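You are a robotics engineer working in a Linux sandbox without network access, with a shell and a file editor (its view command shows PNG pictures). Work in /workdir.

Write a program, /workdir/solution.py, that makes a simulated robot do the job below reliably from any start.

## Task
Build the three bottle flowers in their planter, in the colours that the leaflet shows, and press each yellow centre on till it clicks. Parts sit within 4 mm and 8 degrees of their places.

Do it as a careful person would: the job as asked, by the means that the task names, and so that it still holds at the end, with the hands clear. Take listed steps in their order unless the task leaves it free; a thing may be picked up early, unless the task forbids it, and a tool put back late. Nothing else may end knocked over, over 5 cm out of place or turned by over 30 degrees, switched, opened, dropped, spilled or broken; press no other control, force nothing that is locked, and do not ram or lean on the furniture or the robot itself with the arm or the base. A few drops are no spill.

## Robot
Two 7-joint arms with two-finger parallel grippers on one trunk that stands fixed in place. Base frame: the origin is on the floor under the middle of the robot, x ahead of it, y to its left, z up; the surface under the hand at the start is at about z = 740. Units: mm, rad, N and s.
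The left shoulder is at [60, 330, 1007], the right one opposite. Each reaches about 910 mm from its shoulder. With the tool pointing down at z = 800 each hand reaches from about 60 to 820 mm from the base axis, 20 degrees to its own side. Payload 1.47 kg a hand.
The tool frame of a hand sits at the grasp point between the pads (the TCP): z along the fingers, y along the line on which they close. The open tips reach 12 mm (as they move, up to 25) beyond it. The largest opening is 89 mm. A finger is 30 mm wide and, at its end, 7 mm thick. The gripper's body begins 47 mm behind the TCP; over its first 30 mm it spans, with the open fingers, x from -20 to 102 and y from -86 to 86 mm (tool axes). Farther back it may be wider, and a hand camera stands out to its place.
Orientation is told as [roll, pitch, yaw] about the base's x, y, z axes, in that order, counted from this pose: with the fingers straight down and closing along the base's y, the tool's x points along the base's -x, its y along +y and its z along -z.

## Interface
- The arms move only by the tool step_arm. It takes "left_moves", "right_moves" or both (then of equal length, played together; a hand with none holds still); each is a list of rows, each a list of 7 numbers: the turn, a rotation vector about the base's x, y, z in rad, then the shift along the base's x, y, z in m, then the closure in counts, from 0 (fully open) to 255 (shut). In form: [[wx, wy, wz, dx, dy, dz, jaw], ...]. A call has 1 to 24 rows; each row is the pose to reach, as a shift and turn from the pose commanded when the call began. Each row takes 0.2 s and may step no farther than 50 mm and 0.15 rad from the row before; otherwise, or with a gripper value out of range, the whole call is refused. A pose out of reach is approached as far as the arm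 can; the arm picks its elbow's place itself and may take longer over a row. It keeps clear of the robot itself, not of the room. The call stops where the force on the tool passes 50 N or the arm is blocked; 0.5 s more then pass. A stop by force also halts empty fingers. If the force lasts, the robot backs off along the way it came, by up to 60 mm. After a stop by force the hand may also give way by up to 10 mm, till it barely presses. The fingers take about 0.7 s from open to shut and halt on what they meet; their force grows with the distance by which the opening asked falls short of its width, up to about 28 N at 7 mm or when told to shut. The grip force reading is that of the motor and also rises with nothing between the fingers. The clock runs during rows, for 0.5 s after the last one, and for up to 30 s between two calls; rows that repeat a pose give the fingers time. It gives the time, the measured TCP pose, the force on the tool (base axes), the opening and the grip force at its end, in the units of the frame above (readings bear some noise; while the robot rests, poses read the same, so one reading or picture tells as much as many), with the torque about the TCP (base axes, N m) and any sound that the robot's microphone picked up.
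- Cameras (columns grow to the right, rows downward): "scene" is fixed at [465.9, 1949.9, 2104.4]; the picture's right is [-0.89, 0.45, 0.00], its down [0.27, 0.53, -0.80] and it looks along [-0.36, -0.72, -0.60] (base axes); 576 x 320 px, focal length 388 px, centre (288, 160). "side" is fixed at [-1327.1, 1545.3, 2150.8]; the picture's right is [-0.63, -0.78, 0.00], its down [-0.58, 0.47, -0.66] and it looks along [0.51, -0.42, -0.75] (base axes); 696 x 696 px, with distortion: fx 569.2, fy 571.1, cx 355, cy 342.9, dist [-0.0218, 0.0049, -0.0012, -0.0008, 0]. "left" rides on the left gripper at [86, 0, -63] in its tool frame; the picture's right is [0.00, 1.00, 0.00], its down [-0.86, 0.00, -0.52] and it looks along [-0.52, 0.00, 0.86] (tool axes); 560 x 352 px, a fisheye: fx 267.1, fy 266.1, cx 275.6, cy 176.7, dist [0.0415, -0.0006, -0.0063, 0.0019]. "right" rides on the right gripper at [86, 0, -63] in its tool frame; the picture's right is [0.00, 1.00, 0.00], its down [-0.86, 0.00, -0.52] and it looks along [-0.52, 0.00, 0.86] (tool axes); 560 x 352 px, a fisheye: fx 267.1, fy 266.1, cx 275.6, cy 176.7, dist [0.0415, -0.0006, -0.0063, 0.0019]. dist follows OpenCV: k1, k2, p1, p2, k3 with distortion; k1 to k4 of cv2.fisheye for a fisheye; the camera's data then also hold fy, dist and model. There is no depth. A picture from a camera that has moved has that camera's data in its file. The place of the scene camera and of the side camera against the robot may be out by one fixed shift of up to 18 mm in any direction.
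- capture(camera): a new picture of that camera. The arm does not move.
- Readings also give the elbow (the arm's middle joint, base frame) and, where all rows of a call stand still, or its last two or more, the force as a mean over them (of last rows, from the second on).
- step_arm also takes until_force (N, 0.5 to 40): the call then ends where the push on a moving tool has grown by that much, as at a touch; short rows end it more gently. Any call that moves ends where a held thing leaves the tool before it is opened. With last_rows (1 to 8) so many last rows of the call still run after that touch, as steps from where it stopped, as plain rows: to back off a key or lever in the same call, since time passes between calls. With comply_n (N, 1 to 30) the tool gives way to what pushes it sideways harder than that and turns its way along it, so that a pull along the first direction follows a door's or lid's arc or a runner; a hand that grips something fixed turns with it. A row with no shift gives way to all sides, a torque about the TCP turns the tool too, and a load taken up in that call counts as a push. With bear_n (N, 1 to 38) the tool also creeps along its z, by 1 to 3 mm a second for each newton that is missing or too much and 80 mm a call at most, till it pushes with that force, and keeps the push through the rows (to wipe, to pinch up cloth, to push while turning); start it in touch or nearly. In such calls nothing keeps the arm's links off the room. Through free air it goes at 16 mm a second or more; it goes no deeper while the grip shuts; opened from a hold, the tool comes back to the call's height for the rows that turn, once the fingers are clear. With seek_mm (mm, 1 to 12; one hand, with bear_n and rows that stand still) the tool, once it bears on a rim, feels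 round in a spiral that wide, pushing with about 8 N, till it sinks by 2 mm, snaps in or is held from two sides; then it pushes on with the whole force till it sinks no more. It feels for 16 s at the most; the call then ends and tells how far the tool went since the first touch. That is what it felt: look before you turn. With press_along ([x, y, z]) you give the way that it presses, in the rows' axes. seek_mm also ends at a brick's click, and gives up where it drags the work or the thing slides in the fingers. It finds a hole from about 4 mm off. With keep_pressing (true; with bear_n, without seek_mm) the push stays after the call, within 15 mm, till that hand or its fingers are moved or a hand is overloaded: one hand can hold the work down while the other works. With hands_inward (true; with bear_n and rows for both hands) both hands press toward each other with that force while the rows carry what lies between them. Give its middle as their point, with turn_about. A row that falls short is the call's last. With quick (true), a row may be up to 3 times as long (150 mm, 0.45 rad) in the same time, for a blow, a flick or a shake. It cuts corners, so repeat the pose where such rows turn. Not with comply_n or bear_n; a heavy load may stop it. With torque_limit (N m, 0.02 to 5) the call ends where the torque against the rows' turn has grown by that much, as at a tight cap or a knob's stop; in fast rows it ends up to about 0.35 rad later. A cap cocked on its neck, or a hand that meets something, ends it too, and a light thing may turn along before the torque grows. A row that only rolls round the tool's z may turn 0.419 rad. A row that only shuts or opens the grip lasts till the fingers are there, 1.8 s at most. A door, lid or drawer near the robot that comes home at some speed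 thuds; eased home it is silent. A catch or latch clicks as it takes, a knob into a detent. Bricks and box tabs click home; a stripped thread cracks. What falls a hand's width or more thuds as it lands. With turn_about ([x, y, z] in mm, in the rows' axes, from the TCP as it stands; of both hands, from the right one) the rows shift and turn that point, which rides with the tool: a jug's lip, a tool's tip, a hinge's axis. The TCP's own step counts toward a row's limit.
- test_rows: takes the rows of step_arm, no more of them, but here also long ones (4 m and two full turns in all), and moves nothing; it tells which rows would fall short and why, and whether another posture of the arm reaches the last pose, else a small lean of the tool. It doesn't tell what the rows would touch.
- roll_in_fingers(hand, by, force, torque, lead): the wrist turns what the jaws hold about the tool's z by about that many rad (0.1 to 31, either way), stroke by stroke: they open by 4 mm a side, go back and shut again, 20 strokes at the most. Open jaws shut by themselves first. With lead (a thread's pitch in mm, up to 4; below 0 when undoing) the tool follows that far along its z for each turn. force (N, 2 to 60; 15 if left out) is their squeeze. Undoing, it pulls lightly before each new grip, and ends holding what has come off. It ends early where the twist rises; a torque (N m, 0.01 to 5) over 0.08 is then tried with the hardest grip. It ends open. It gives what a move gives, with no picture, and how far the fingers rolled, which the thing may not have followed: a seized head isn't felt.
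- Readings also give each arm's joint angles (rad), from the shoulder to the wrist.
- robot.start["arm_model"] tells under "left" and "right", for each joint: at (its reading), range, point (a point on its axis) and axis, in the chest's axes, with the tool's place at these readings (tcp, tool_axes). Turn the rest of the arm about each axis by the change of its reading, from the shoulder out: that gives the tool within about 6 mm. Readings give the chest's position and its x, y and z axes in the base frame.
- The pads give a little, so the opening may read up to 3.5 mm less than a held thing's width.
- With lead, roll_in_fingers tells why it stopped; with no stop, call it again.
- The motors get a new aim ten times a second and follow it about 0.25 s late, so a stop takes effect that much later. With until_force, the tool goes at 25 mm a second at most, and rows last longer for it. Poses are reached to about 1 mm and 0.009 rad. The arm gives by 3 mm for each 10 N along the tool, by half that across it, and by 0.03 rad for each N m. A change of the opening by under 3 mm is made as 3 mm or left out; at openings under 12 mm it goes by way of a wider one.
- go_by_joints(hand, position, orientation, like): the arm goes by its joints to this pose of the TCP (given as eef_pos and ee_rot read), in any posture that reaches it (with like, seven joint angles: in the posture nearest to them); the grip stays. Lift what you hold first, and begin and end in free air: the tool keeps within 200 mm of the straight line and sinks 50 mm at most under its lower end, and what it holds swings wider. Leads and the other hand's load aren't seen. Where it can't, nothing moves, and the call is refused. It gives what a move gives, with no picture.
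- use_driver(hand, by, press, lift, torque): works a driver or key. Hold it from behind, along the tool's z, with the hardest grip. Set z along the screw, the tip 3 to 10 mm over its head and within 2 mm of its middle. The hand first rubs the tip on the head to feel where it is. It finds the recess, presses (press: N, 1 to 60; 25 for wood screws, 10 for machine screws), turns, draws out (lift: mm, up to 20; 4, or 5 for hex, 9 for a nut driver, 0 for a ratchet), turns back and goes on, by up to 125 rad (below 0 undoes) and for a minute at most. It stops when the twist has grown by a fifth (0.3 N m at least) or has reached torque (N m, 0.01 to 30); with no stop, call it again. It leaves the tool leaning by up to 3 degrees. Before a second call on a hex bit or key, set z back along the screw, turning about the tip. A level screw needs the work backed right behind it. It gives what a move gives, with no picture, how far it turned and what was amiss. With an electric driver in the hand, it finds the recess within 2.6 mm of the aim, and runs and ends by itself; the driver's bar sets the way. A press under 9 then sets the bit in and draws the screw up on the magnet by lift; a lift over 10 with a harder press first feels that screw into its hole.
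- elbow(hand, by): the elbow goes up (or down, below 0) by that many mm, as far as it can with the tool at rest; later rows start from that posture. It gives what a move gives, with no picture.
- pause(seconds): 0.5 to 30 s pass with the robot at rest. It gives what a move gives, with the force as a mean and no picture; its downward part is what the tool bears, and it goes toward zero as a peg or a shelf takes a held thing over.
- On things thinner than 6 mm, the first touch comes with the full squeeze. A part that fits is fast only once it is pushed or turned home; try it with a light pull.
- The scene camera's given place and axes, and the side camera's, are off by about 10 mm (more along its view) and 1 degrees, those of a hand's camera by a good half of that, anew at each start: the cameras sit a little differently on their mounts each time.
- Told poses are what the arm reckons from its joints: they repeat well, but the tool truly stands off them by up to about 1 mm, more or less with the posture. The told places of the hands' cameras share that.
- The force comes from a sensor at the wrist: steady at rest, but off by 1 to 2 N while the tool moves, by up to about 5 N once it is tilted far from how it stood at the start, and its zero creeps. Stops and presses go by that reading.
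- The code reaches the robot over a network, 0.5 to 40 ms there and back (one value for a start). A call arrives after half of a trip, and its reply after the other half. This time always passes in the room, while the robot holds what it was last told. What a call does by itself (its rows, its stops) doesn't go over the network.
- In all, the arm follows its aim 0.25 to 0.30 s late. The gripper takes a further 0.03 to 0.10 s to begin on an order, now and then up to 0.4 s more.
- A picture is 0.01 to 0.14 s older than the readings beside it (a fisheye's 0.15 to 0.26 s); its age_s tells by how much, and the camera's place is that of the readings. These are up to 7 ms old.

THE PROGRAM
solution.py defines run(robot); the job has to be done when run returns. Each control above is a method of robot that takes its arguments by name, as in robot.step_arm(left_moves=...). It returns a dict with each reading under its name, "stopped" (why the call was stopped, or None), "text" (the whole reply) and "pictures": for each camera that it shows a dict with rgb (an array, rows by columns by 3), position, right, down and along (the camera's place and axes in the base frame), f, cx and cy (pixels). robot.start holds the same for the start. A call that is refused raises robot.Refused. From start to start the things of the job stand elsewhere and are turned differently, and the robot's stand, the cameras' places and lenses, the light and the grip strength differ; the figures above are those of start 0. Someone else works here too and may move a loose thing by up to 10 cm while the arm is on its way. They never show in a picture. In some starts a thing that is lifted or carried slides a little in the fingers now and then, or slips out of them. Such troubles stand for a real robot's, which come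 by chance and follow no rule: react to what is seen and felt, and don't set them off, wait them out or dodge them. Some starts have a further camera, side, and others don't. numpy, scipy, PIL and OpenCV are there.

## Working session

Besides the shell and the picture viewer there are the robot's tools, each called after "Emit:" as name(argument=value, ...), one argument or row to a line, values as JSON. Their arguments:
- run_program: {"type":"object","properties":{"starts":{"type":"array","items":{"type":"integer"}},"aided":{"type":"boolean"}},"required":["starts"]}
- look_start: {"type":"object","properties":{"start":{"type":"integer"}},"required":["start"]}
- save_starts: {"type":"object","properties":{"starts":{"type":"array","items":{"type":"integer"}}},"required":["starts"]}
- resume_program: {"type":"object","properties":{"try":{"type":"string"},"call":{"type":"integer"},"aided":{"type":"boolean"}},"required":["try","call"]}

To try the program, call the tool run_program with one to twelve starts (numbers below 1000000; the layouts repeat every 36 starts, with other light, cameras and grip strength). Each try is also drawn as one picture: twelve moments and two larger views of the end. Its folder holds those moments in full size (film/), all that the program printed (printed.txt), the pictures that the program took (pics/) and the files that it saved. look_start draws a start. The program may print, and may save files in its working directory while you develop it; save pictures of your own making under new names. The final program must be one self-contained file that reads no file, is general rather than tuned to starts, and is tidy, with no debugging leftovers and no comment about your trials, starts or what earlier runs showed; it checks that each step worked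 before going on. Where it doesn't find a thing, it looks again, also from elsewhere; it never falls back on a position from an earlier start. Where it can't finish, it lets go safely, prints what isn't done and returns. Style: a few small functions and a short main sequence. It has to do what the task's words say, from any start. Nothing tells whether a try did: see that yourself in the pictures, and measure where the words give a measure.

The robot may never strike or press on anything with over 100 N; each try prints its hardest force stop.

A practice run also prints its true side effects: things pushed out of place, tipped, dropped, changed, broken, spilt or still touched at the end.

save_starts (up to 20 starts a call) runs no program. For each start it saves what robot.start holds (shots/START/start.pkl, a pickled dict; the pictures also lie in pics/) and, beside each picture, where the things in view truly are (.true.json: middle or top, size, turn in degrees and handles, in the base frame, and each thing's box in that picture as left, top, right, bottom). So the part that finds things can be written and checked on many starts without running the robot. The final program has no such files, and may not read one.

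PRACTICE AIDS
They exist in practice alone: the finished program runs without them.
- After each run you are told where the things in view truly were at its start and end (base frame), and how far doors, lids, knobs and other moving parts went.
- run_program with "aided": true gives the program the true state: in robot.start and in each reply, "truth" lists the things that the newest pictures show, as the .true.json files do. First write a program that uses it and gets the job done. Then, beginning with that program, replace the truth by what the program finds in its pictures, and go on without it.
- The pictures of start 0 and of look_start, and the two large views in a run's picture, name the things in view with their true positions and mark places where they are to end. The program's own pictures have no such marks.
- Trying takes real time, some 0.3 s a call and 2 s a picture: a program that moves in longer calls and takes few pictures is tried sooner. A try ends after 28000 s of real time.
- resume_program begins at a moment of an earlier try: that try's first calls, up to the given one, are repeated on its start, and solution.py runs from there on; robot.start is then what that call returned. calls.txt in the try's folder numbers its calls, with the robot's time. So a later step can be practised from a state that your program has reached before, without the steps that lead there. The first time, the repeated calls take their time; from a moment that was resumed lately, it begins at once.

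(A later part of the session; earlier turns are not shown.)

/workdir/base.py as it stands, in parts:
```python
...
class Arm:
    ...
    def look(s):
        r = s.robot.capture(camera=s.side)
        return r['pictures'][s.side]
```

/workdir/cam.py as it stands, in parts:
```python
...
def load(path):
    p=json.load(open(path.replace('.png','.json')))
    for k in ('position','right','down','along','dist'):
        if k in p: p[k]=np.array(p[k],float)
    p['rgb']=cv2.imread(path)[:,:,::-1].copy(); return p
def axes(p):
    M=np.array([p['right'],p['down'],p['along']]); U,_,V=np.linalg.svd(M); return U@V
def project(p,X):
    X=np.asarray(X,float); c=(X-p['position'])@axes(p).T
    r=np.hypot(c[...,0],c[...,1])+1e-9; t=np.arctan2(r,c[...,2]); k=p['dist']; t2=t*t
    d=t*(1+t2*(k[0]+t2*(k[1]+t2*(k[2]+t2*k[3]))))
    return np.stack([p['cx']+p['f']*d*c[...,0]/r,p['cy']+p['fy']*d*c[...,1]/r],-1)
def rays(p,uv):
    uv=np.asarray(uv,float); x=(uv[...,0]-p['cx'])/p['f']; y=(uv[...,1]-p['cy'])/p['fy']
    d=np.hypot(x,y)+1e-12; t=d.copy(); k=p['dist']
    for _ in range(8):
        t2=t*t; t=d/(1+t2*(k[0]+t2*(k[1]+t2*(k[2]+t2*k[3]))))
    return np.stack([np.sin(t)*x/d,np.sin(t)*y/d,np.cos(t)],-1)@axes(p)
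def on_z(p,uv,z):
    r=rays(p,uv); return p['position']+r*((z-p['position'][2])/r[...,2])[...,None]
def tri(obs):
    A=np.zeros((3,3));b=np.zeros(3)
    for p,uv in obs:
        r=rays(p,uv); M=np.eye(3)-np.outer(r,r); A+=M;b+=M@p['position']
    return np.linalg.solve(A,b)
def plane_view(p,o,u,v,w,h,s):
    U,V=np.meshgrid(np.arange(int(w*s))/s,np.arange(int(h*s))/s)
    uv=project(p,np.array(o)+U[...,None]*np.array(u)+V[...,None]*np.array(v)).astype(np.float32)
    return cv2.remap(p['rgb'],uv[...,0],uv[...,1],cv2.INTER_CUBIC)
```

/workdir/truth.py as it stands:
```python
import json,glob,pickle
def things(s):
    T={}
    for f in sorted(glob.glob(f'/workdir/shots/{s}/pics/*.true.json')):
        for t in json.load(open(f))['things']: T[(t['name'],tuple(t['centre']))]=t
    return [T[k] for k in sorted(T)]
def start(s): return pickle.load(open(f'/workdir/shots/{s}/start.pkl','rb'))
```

View /workdir/v/a.png

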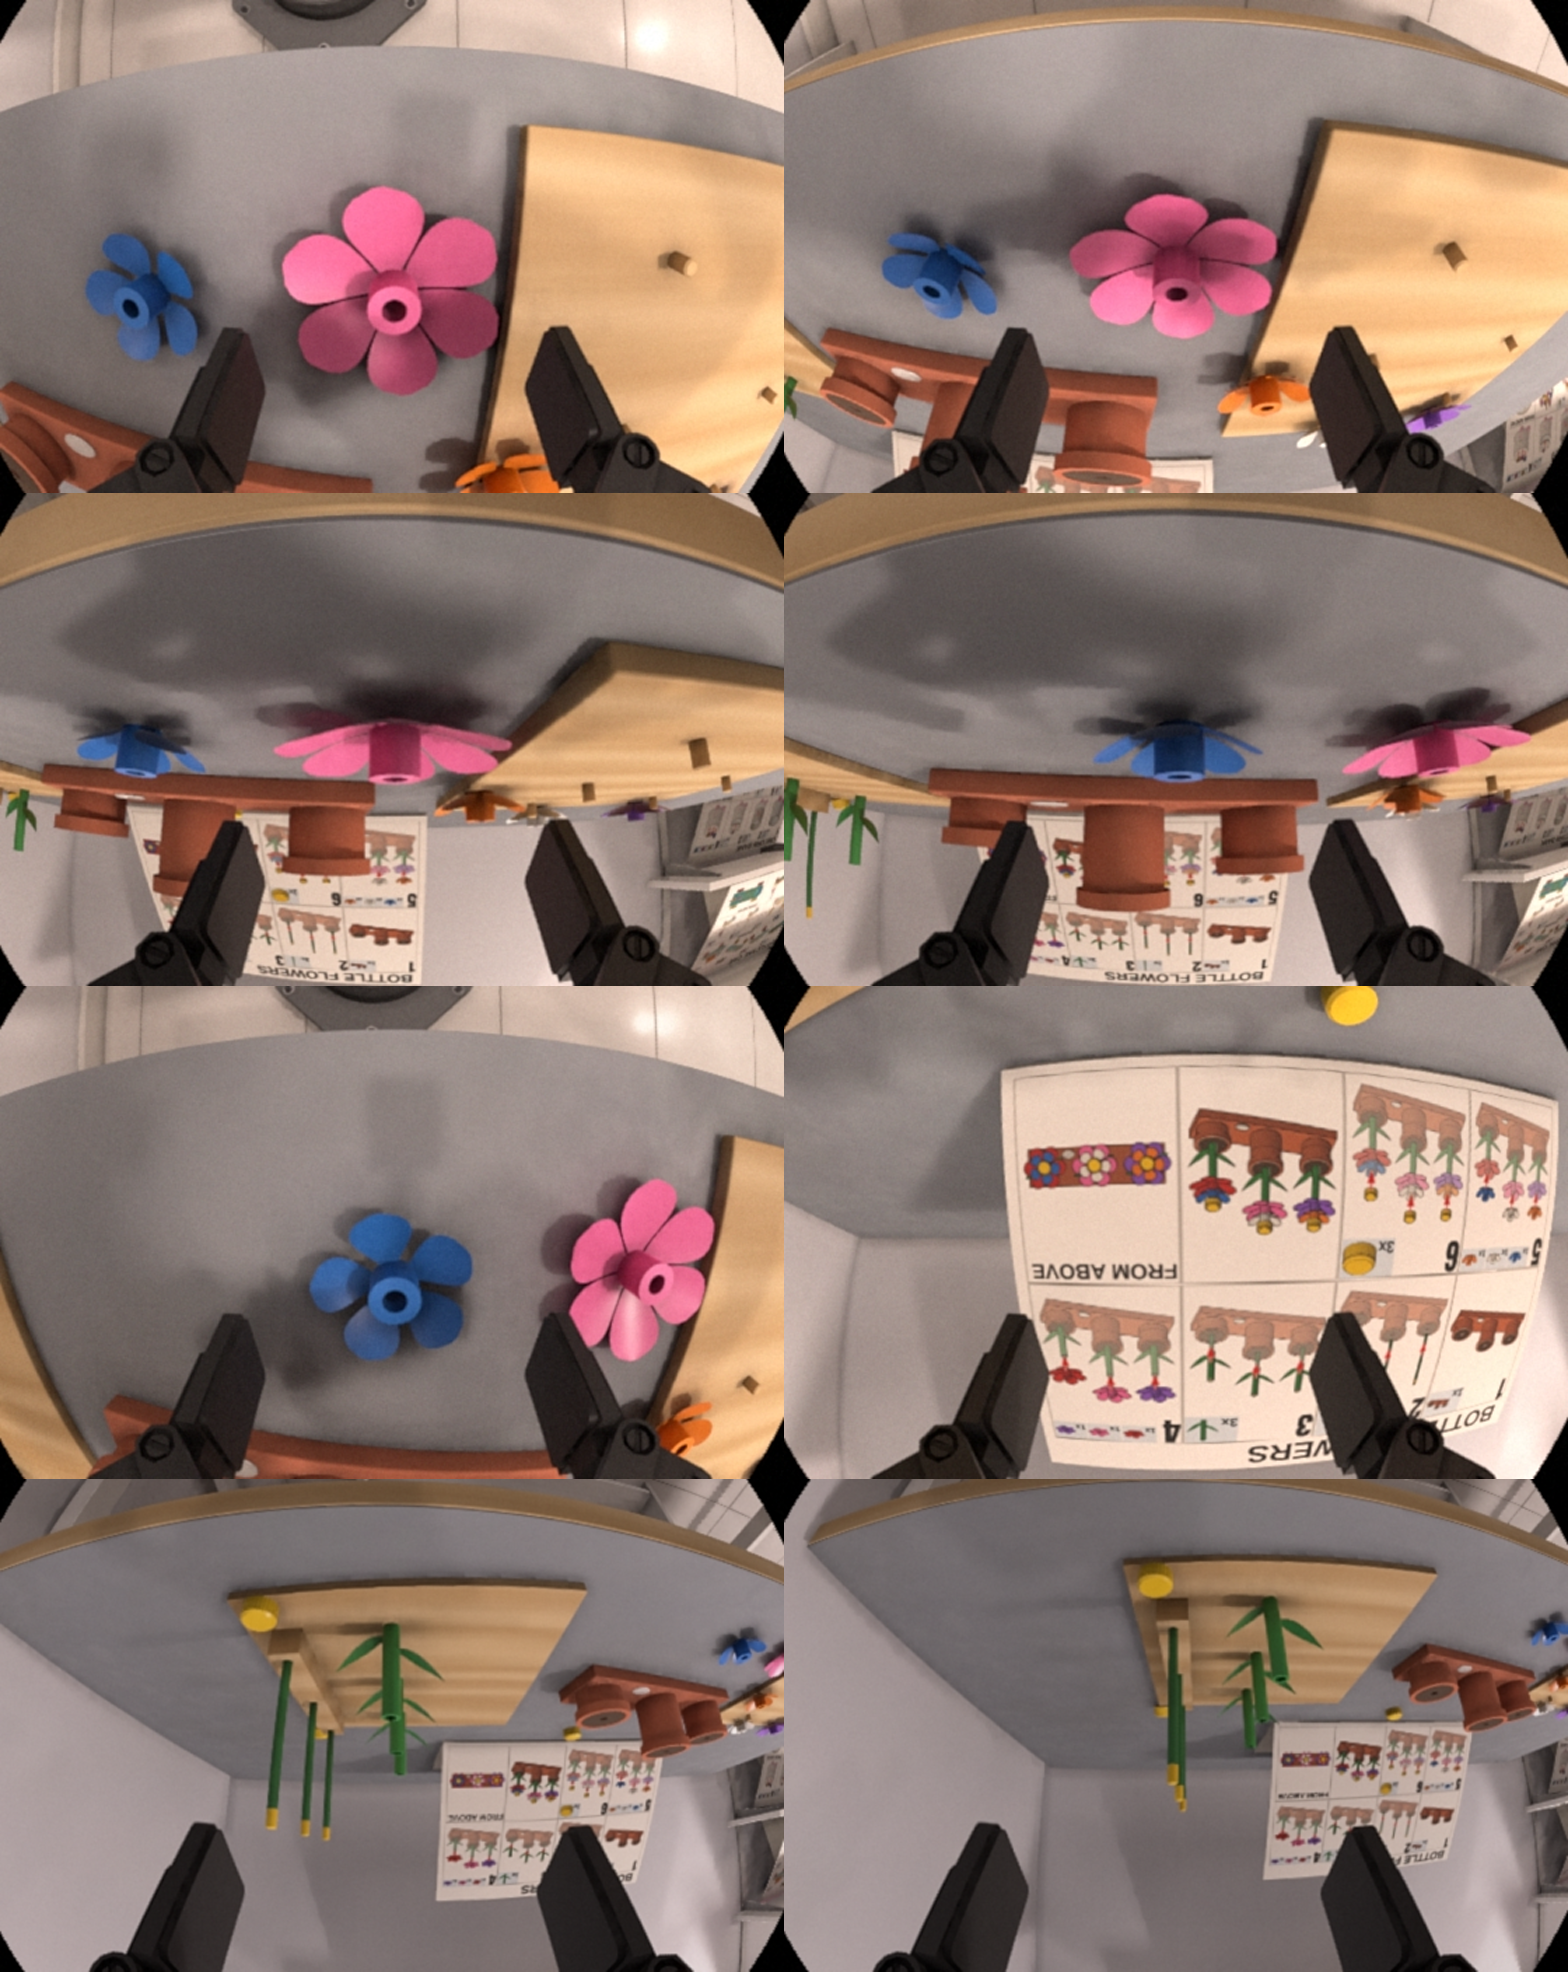

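```bash
cd /workdir; cat > ba.py <<'E'
import pickle,cv2,numpy as np
from cam import *
from scipy.optimize import least_squares
from scipy.spatial.transform import Rotation as Rot
CP=np.array([86,0,-63.]); 
a=np.radians(31.1); CA=np.array([[0,1,0],[-np.cos(a),0,-np.sin(a)],[-np.sin(a),0,np.cos(a)]])
def posed(l,x):
    p=dict(l[5]); A=axes(p)   # told camera axes
    A2=Rot.from_rotvec(x[3:6]).as_matrix()@A
    p['position']=l[5]['position']+A.T@x[:3]
    p['right'],p['down'],p['along']=A2
    return p
def feats(l):
    g=cv2.cvtColor(l[5]['rgb'],cv2.COLOR_RGB2GRAY)
    m=np.full(g.shape,255,np.uint8); m[225:,60:205]=0; m[225:,355:500]=0
    k,d=cv2.SIFT_create(contrastThreshold=0.015,enable_precise_upscale=True).detectAndCompute(g,m)
    return np.array([q.pt for q in k]),d
def matches(L):
    F=[feats(l) for l in L]; out=[]
    for i in range(len(L)):
        for j in range(i):
            m=[a for a,b in cv2.BFMatcher().knnMatch(F[i][1],F[j][1],k=2) if a.distance<0.75*b.distance]
            if len(m)<5: continue
            out.append((i,j,F[i][0][[a.queryIdx for a in m]],F[j][0][[a.trainIdx for a in m]]))
    return out
def res(x,L,M,full=False):
    P=[posed(l,x) for l in L]; r=[];X=[]
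    for i,j,a,b in M:
        ra,rb=rays(P[i],a),rays(P[j],b); t=P[j]['position']-P[i]['position']
        e=np.cross(ra,rb)@t
        s=np.sqrt((np.cross(t,ra)**2).sum(1)+(np.cross(t,rb)**2).sum(1))
        r.append(267*e/s)
    return r if full else np.concatenate(r)
def calib(L,M=None):
    M=M or matches(L); x=np.zeros(6)
    for fs in (5,1,0.4):
        s=least_squares(res,x,args=(L,M),loss='cauchy',f_scale=fs,x_scale=[1,1,1,.003,.003,.003]); x=s.x
    r=res(x,L,M)
    return x,r,M
if __name__=='__main__':
    np.set_printoptions(precision=4,suppress=True,linewidth=150)
    LOG=pickle.load(open('runs/005_start0/log.pkl','rb'))
    for l in LOG[::6]:
        print(l[0],l[3].T@(l[5]['position']-l[2]),Rot.from_matrix(axes(l[5])@l[3]@CA.T).as_rotvec())
    out={}
    for side,idx in (('left',list(range(0,11))+[17,18]),('left',range(0,10,2)),('left',range(1,11,2)),('right',range(23,36)),('right',range(23,32,2)),('right',range(24,32,2))):
        L=[LOG[i] for i in idx]; x,r,M=calib(L); print(side,x,len(r),(abs(r)<1).sum(),np.median(abs(r)))
        out.setdefault(side,x)
    pickle.dump(out,open('cal0.pkl','wb'))
E
python3 ba.py
```

```text
left [ 86.0707   0.3586 -64.3723] [ 0.001  -0.0001 -0.001 ]
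left [ 85.7784   0.4702 -64.1324] [ 0.0018  0.0006 -0.0008]
left [ 85.8234   0.2248 -64.343 ] [ 0.0016 -0.0004 -0.0011]
left [ 85.6929   0.0583 -64.1275] [ 0.0002 -0.     -0.0009]
right [ 85.9902   1.027  -63.4993] [ 0.0016 -0.0007 -0.0003]
right [ 85.5294   0.873  -62.7498] [ 0.0014 -0.0012 -0.0014]
left [-2.6474 -1.0337 -3.7699 -0.0037 -0.0005 -0.0018] 10390 4424 4.348925840360981
left [-3.2986 -3.8473 21.9114 -0.0032 -0.0025 -0.0034] 1462 786 0.6507600813110401
left [ -2.4773   1.6724 -30.6567  -0.0037  -0.0007   0.0006] 948 310 8.499976068380517
right [-1.4745 -2.0831 11.6947 -0.0034 -0.0002  0.0101] 8540 4415 0.846876527276782
right [-2.2748 -4.412  27.1122 -0.0024 -0.003   0.0102] 1309 671 0.7859715778837673
right [  1.5262 -13.0271 103.4079  -0.0001   0.0102   0.0036] 847 356 3.443603482938618
```

```bash
cd /workdir; cat > ba2.py <<'E'
from ba import *
np.set_printoptions(precision=4,suppress=True,linewidth=150)
LOG=pickle.load(open('runs/005_start0/log.pkl','rb'))
def reproj(x,L,M,full=False):
    P=[posed(l,x) for l in L]; r=[];Xs=[]
    for i,j,a,b in M:
        ra,rb=rays(P[i],a),rays(P[j],b); t=P[j]['position']-P[i]['position']
        n=np.cross(ra,rb); nn=(n*n).sum(1)+1e-12
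        da=(np.cross(t,rb)*n).sum(1)/nn; db=(np.cross(t,ra)*n).sum(1)/nn
        Xs.append((P[i]['position']+ra*da[:,None],da,db))
    return Xs
out={}
for side,idx in (('left',list(range(0,20))),('right',range(23,36))):
    L=[LOG[i] for i in idx]; M=matches(L); x=np.zeros(6)
    for th in (12,4,1.5,1.0):
        R=res(x,L,M,True); X=reproj(x,L,M); M2=[]
        for (i,j,a,b),r,(Xa,da,db) in zip(M,R,X):
            k=(abs(r)<th)&(da>50)&(db>50)&(Xa[:,2]>-50)&(Xa[:,2]<1100)&(da<2500)
            if k.sum()>=8: M2.append((i,j,a[k],b[k]))
        s=least_squares(res,x,args=(L,M2),loss='cauchy',f_scale=th/4,x_scale=[1,1,1,.003,.003,.003]); x=s.x
        r=res(x,L,M2); print(side,x,len(r),np.median(abs(r)))
    out[side]=x
    for k in range(3):
        sel=[m for n,m in enumerate(M2) if (m[0]%3!=k and m[1]%3!=k)]
        print('  sub',least_squares(res,x,args=(L,sel),loss='cauchy',f_scale=.3,x_scale=[1,1,1,.003,.003,.003]).x)
    X=np.concatenate([q[0] for q in reproj(x,L,M2)]); z=X[:,2]
    print('floor',np.median(z[abs(z)<50]))
pickle.dump(out,open('cal0.pkl','wb'))
ims=[]
for i in (19,20,21,22,27):
    im=LOG[i][5]['rgb'][190:,:].astype(np.float32)/255
    ims.append(cv2.resize((im**0.55*255).astype(np.uint8),None,fx=2.5,fy=2.5,interpolation=cv2.INTER_CUBIC))
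cv2.imwrite('v/a.png',np.vstack([ims[i] for i in (0,2,3,4)])[:,:,::-1])
E
python3 ba2.py
```

```text
left [-2.6915 -0.8868 -4.1382 -0.0031 -0.0009 -0.0021] 6893 0.30857492934821
left [-2.8192 -1.0093 -3.8329 -0.0035 -0.001  -0.0018] 5976 0.2413313940305034
left [-2.8598 -1.2247 -3.6321 -0.0034 -0.0008 -0.0018] 5443 0.20937639235924665
left [-2.8344 -1.2331 -3.6116 -0.0034 -0.0007 -0.0018] 5161 0.19597542643964552
  sub [-3.0023 -1.4307 -3.956  -0.0024 -0.0008 -0.0022]
  sub [-2.9921 -1.0186 -3.8682 -0.0039 -0.0014 -0.0019]
  sub [-2.6675 -0.8251 -3.383  -0.0035  0.0002 -0.0021]
floor 19.00009866643245
right [-1.0969 -2.2021 11.6241 -0.0033  0.0004  0.0114] 5505 0.2733962706516754
right [-1.057  -2.0422 11.2747 -0.0032  0.0006  0.0104] 5023 0.22588081208618657
right [-1.4213 -2.031  11.5852 -0.0035  0.      0.01  ] 4611 0.18925716391961422
right [-1.6217 -2.0525 11.8468 -0.0035 -0.0004  0.01  ] 4318 0.17296695037038626
  sub [-1.5725 -2.0484 11.6627 -0.0029 -0.0002  0.0096]
  sub [-2.2065 -2.5681 12.4706 -0.0032 -0.0025  0.0109]
  sub [-0.7971 -2.1693 11.1211 -0.0031  0.0013  0.01  ]
floor -32.34246983547655
```

View /workdir/v/a.png

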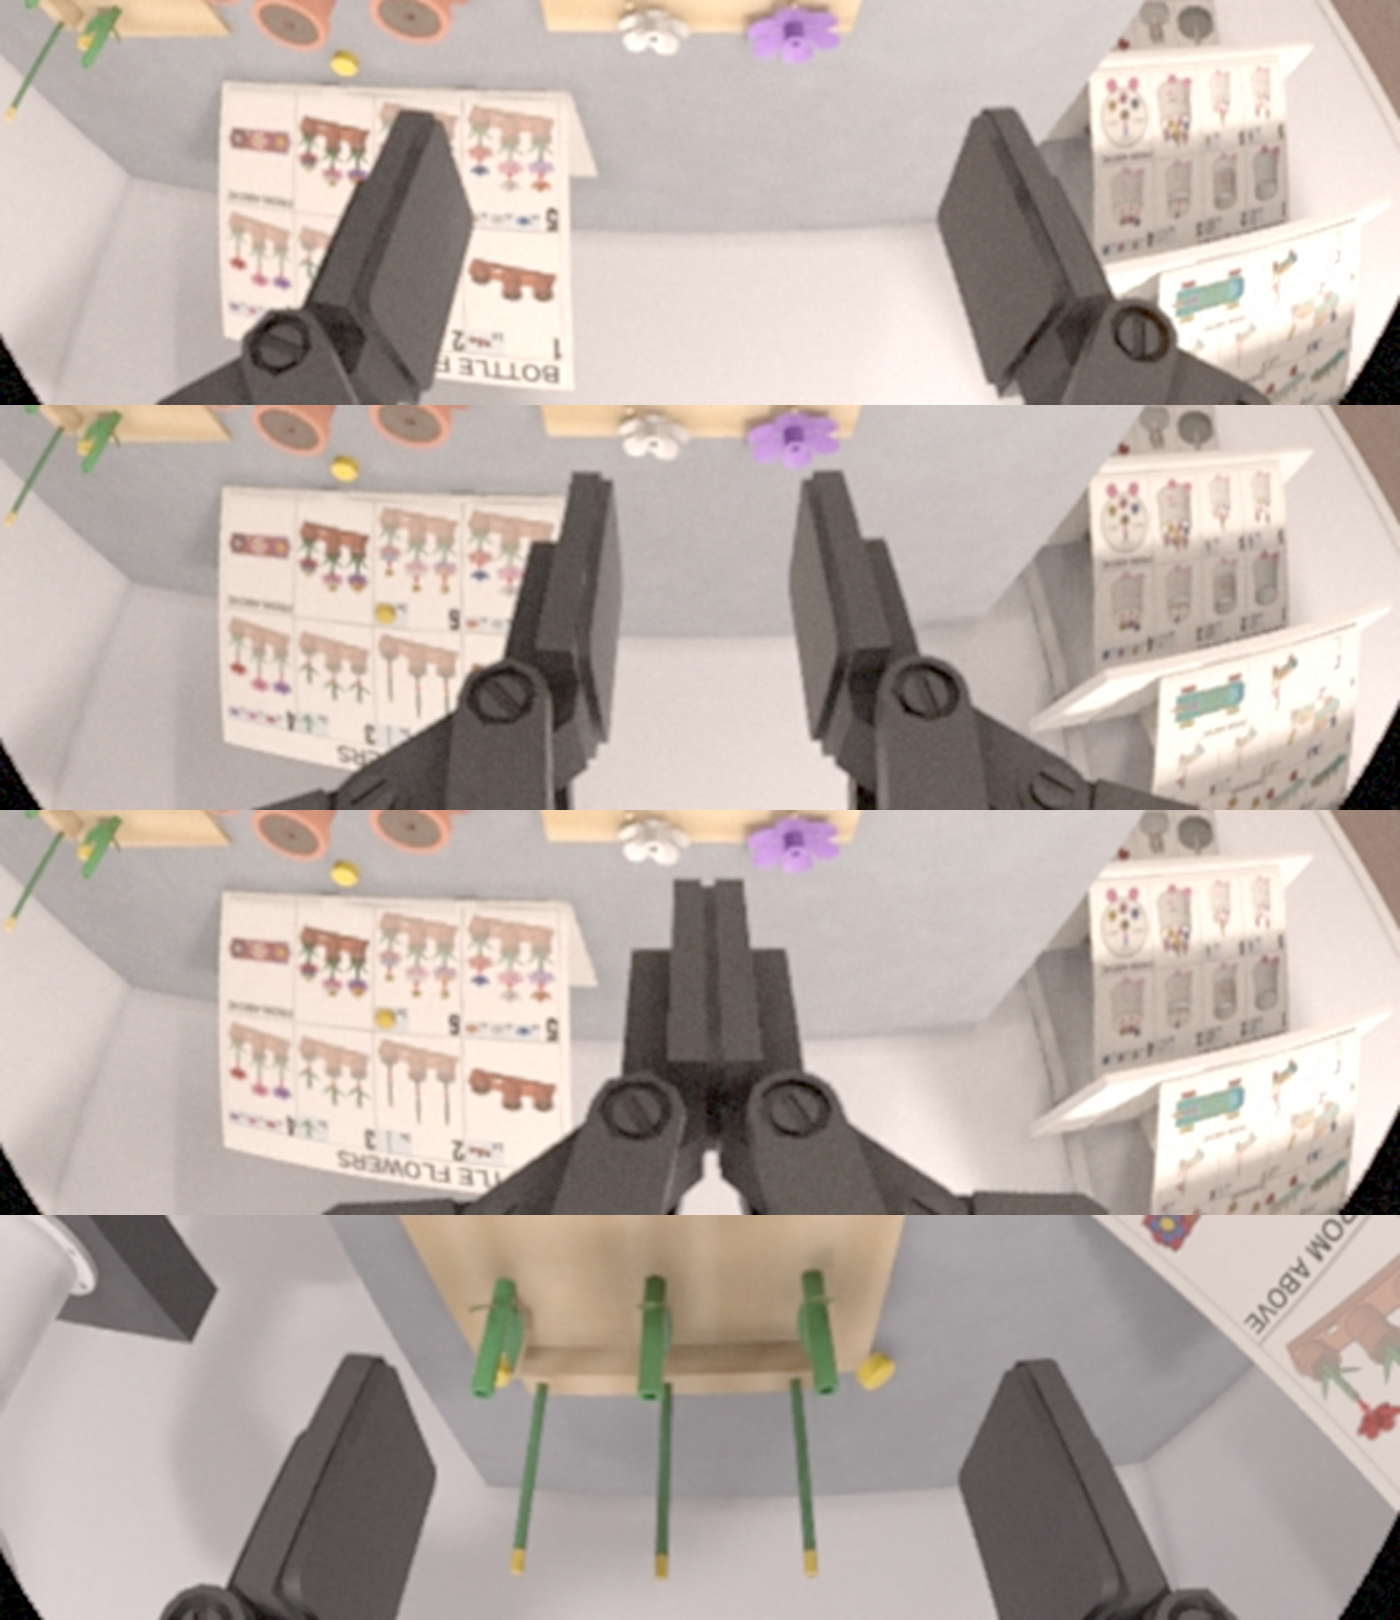

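```bash
cd /workdir; cat > fing.py <<'E'
from ba import *
np.set_printoptions(precision=3,suppress=True,linewidth=150)
LOG=pickle.load(open('runs/005_start0/log.pkl','rb')); cal=pickle.load(open('cal0.pkl','rb'))
def intool(side,idx):
    ps=[];As=[]
    for i in idx:
        l=LOG[i]; p=posed(l,cal[side]); ps.append(l[3].T@(p['position']-l[2])); As.append(axes(p)@l[3])
    p=dict(LOG[idx[0]][5]); p['position']=np.mean(ps,0); p['right'],p['down'],p['along']=np.mean(As,0)
    p['rgb']=np.median([LOG[i][5]['rgb'] for i in idx],0).astype(np.uint8)
    print(side,p['position'],np.std(ps,0),axes(p))
    return p
if __name__=='__main__':
  ims=[]
  for side,idx in (('left',list(range(0,20))),('right',list(range(23,36)))):
    p=intool(side,idx); row=[]
    for y in (-44.45,44.45):
        im=plane_view(p,[-25,y,25],[1,0,0],[0,0,-1],50,60,8)
        im=((im/255.)**.5*255).astype(np.uint8)
        for x in (-15,0,15): cv2.line(im,((x+25)*8,0),((x+25)*8,480),(255,0,0),1)
        for z in (12,0,-20): cv2.line(im,(0,(25-z)*8),(400,(25-z)*8),(255,0,0),1)
        row.append(im)
    ims.append(np.hstack(row))
  cv2.imwrite('v/a.png',np.hstack(ims)[:,:,::-1])
E
python3 fing.py
```

```text
left [ 88.863  -2.691 -66.715] [0.416 0.191 0.167] [[-0.002  1.    -0.002]
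 [-0.858 -0.003 -0.514]
 [-0.514  0.001  0.858]]
right [ 81.59   -0.566 -51.94 ] [0.628 0.276 0.325] [[ 0.008  1.     0.004]
 [-0.857  0.009 -0.514]
 [-0.514  0.     0.858]]
```

View /workdir/v/a.png

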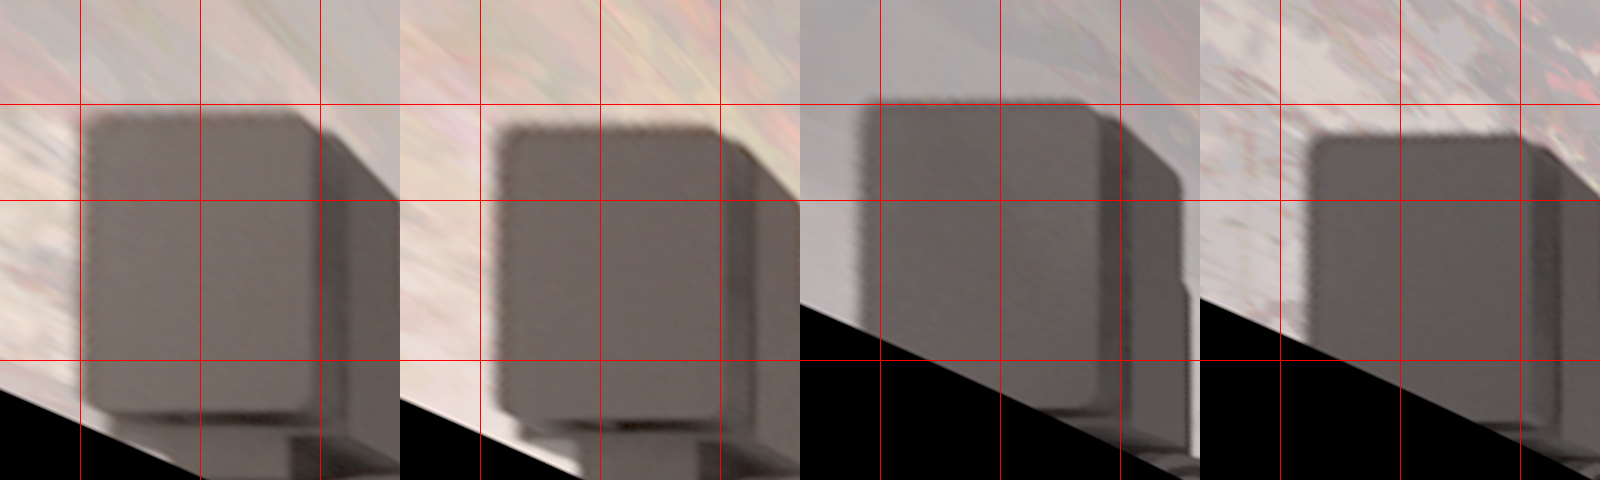

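```bash
cd /workdir
cat > meas.py <<'E'
from ba import *
np.set_printoptions(precision=2,suppress=True,linewidth=150)
LOG=pickle.load(open('runs/005_start0/log.pkl','rb')); cal=pickle.load(open('cal0.pkl','rb'))
P=[posed(l,cal[l[0]]) for l in LOG]
def grid(im,x0,z1,s,step=10):
    im=im.copy()
    for k in range(0,im.shape[1],s*step): cv2.line(im,(k,0),(k,im.shape[0]),(0,255,255),1); cv2.putText(im,str(x0+k//s),(k+2,10),0,.35,(0,0,0))
    for k in range(0,im.shape[0],s*step): cv2.line(im,(0,k),(im.shape[1],k),(0,255,255),1); cv2.putText(im,str(z1-k//s),(0,k-2),0,.35,(0,0,0))
    return im
if __name__=='__main__':
    u=np.array([np.cos(np.radians(-97)),np.sin(np.radians(-97)),0])
    for k,z in ((-1,795),(0,815),(1,780)):
        obs=[]
        for i in range(10):
            g=cv2.GaussianBlur(P[i]['rgb'].astype(np.float32).sum(2),(0,0),1.5); 
            c=project(P[i],np.array([607,-6,z])+u*88*k); x,y=int(c[0]),int(c[1])
            if not(14<x<545 and 14<y<337): continue
            d=(g-cv2.GaussianBlur(g,(0,0),6))[y-12:y+13,x-12:x+13]; yy,xx=np.unravel_index(d.argmin(),d.shape)
            obs.append((P[i],np.array([x-12+xx,y-12+yy],float)))
        X=tri(obs); print(k,X,(X-[607,-6,0])@u,[round(float(np.linalg.norm(project(p,X)-q)),1) for p,q in obs])
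    a=grid(plane_view(P[14],np.array([607,-6,830])-130*u,u,[0,0,-1],260,100,5),-130,830,5)
    b=grid(plane_view(P[13],[480,132+50,770],[0,-1,0],[0,0,-1],100,40,7),-50,770,7)
    c=grid(plane_view(P[14],[481,28+40,770],[0,-1,0],[0,0,-1],80,40,7),-40,770,7)
    d=grid(plane_view(P[34],[499,-332+50,840],[0,-1,0],[0,0,-1],100,100,5),-50,840,5)
    e=grid(plane_view(P[35],[513,-413+20,920],[0,-1,0],[0,0,-1],40,180,3),-20,920,3)
    f=plane_view(P[17],np.array([805,181,745.5])+np.array([0.0366,-0.9993,0.0047])*305+np.array([0.529,0.023,0.848])*90,[0.0366,-0.9993,0.0047],[-0.529,-0.023,-0.848],110,70,6)
    W=np.zeros((1330,1300,3),np.uint8); W[:500]=a; W[500:780,:700]=b; W[500:780,700:1260]=c; W[780:1280,:500]=d; W[780:1320,500:620]=e; W[780:1200,630:1290]=f
    cv2.imwrite('v/a.png',W[:,:,::-1])
E
python3 meas.py
```

```text
-1 [618.01  88.41 800.46] -95.05106158130292 [1.0, 3.7, 0.0, 0.9, 0.7, 0.9, 0.8, 0.4, 0.1, 1.0]
0 [606.56  -3.34 820.  ] -2.590738669518409 [1.6, 5.5, 0.9, 0.8, 2.8, 1.6, 0.3, 2.9, 0.9, 2.4]
1 [594.14 -95.61 787.7 ] 90.50865502740325 [1.1, 4.5, 0.1, 2.2, 2.7, 0.4, 0.7, 1.0, 1.5]
```

View /workdir/v/a.png

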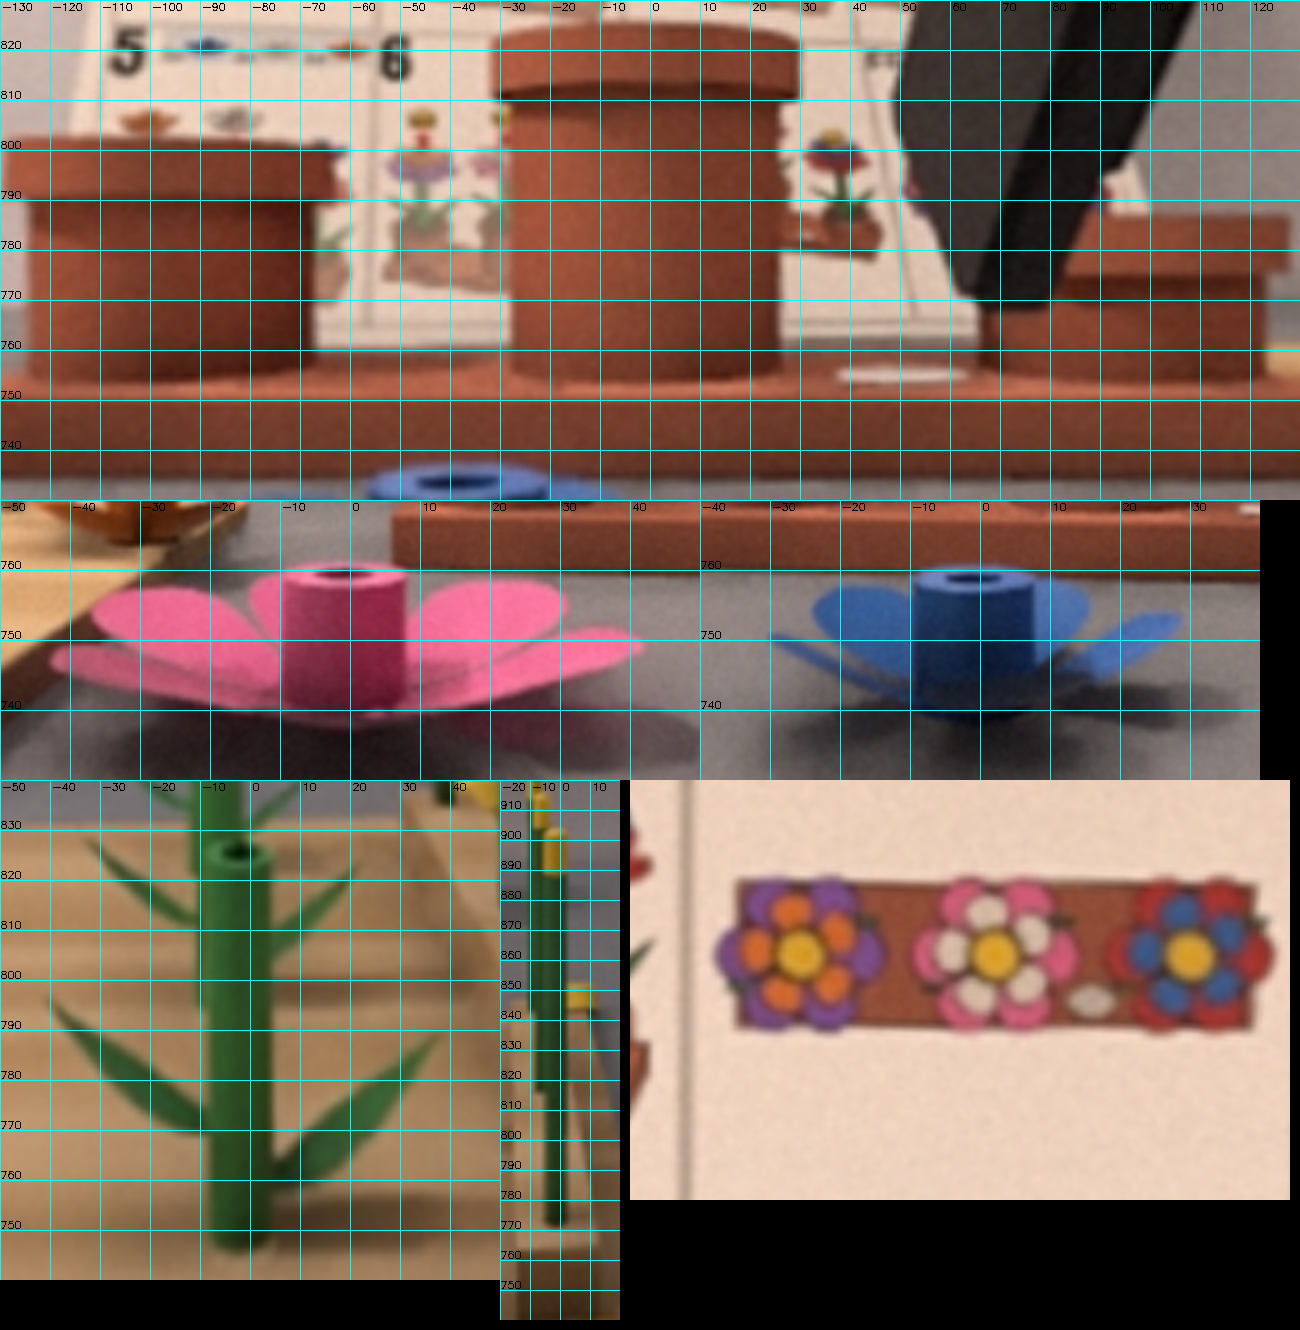

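```bash
cd /workdir
cat > col.py <<'E'
from truth import *; from cam import *
import numpy as np
out=np.zeros((520,1440+40,3),np.uint8)+40; G=[]
marks={'large':0,'small':0,'centre':0,'sleeve':0,'planter':1,'board':1,'table':1}
out=np.zeros((2*300,1440,3),np.uint8)
for s in range(36):
    S=start(s); T=things(s)
    for c in ('left','right'):
        p=S['pictures'][c]; im=p['rgb'].astype(np.float32)
        V,U=np.mgrid[:352,:560]; X=on_z(p,np.stack([U,V],-1),740)
        P=np.array([t for t in T if 'planter' in t['name']][0]['centre'])
        near=(abs(X[...,0]-P[0])<150)&(abs(X[...,1]-P[1])<550)&(V<230)&(rays(p,np.stack([U,V],-1))[...,2]<0)
        if near.sum()<3000: continue
        px=im[near]; ch=px/px.sum(1,keepdims=True); k=(ch[:,0]-ch[:,2]<0.08)&(px.sum(1)>150)
        tab=np.median(px[k],0); G.append(tab)
        w=cv2.GaussianBlur(im,(0,0),.7)*tab.mean()/tab
        hsv=cv2.cvtColor(w/255,cv2.COLOR_RGB2HSV)
        def plot(m,row):
            for h,sa,v in hsv[m][::max(1,m.sum()//60)]:
                col=cv2.cvtColor(np.float32([[[h,sa,min(1,v*1.3)]]]),cv2.COLOR_HSV2RGB)[0,0]*255
                x=int(((h+180)%360)*4)%1440; y=int(row*300+299-sa*295); out[y:y+2,x:x+2]=col
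        for t in T:
            q=np.array(t['centre']); 
            if 'ring' in t['name'] or 'centre' in t['name']:
                Xq=on_z(p,np.stack([U,V],-1),q[2]); m=(np.hypot(*(Xq-q)[...,:2].transpose(2,0,1))<t['size'][0]*.3)&(V<230)
                if m.sum()>20: plot(m,0); near&=np.hypot(*(Xq-q)[...,:2].transpose(2,0,1))>t['size'][0]*.75
        for _ in range(1):
            idx=np.argwhere(near); idx=idx[np.random.choice(len(idx),1500)]
            for i in range(0,1500,60):
                m=np.zeros_like(near); m[idx[i:i+60,0],idx[i:i+60,1]]=1; plot(m,1)
for h in range(0,360,20):
    x=((h+180)%360)*4; cv2.line(out,(x,0),(x,600),(70,70,70)); cv2.putText(out,str(h),(x+2,300),0,.4,(255,255,255))
for r in (0,1):
  for sa in (.2,.4,.6,.8): cv2.line(out,(0,int(r*300+299-sa*295)),(1440,int(r*300+299-sa*295)),(70,70,70))
cv2.imwrite('v/a.png',out[:,:,::-1]); G=np.array(G); print(G.mean(0),G.min(0),G.max(0)); print(np.percentile(G[:,0]/G[:,1],[0,10,50,90,100]),np.percentile(G[:,2]/G[:,1],[0,10,50,90,100]))
E
python3 col.py
```

```text
[120.95775 120.64789 126.34507] [ 89.  96. 102.] [155. 153. 160.]
[0.65925926 0.96183205 1.00833333 1.05555558 1.0970149 ] [0.97222221 0.99166667 1.04629624 1.09836066 1.16296291]/workdir/col.py:14: RuntimeWarning: invalid value encountered in divide
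  px=im[near]; ch=px/px.sum(1,keepdims=True); k=(ch[:,0]-ch[:,2]<0.08)&(px.sum(1)>150)
```

View /workdir/v/a.png

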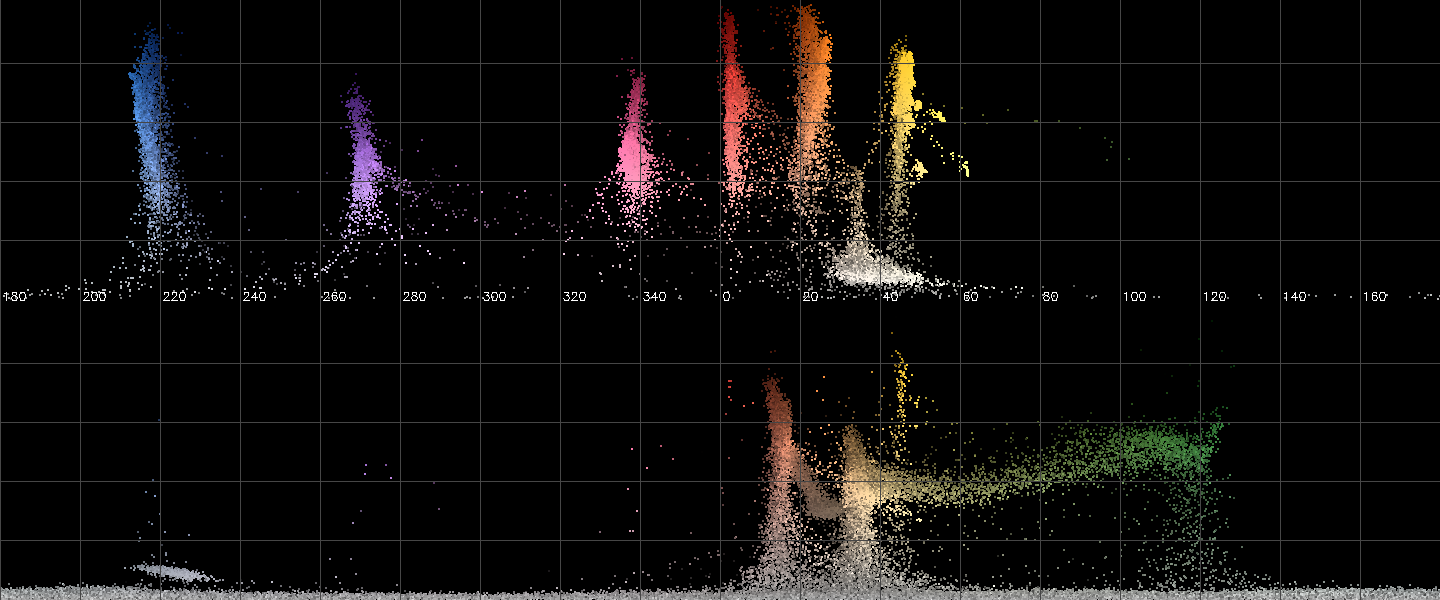

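```bash
cd /workdir
cat > m2.py <<'E'
from meas import *
def top(p,c,z0,slope,R,s=7):
    g=np.arange(-R*s,R*s)/s; U,V=np.meshgrid(g,g)
    X=np.stack([c[0]-V,c[1]-U,z0+slope*np.maximum(np.hypot(U,V)-8,0)],-1)
    uv=project(p,X).astype(np.float32); return grid(cv2.remap(p['rgb'],uv[...,0],uv[...,1],cv2.INTER_CUBIC),-R,R,s)
W=np.zeros((700,1750,3),np.uint8)
W[:,:700]=top(P[11],[480,133],742,.3,50); W[:560,700:1260]=top(P[16],[481,29],742,.5,40)
W[:420,1260:1680]=top(P[12],[480,133],759,0,30)
cv2.imwrite('v/a.png',W[:,:,::-1])
E
python3 m2.py
```

```text
(no output)
```

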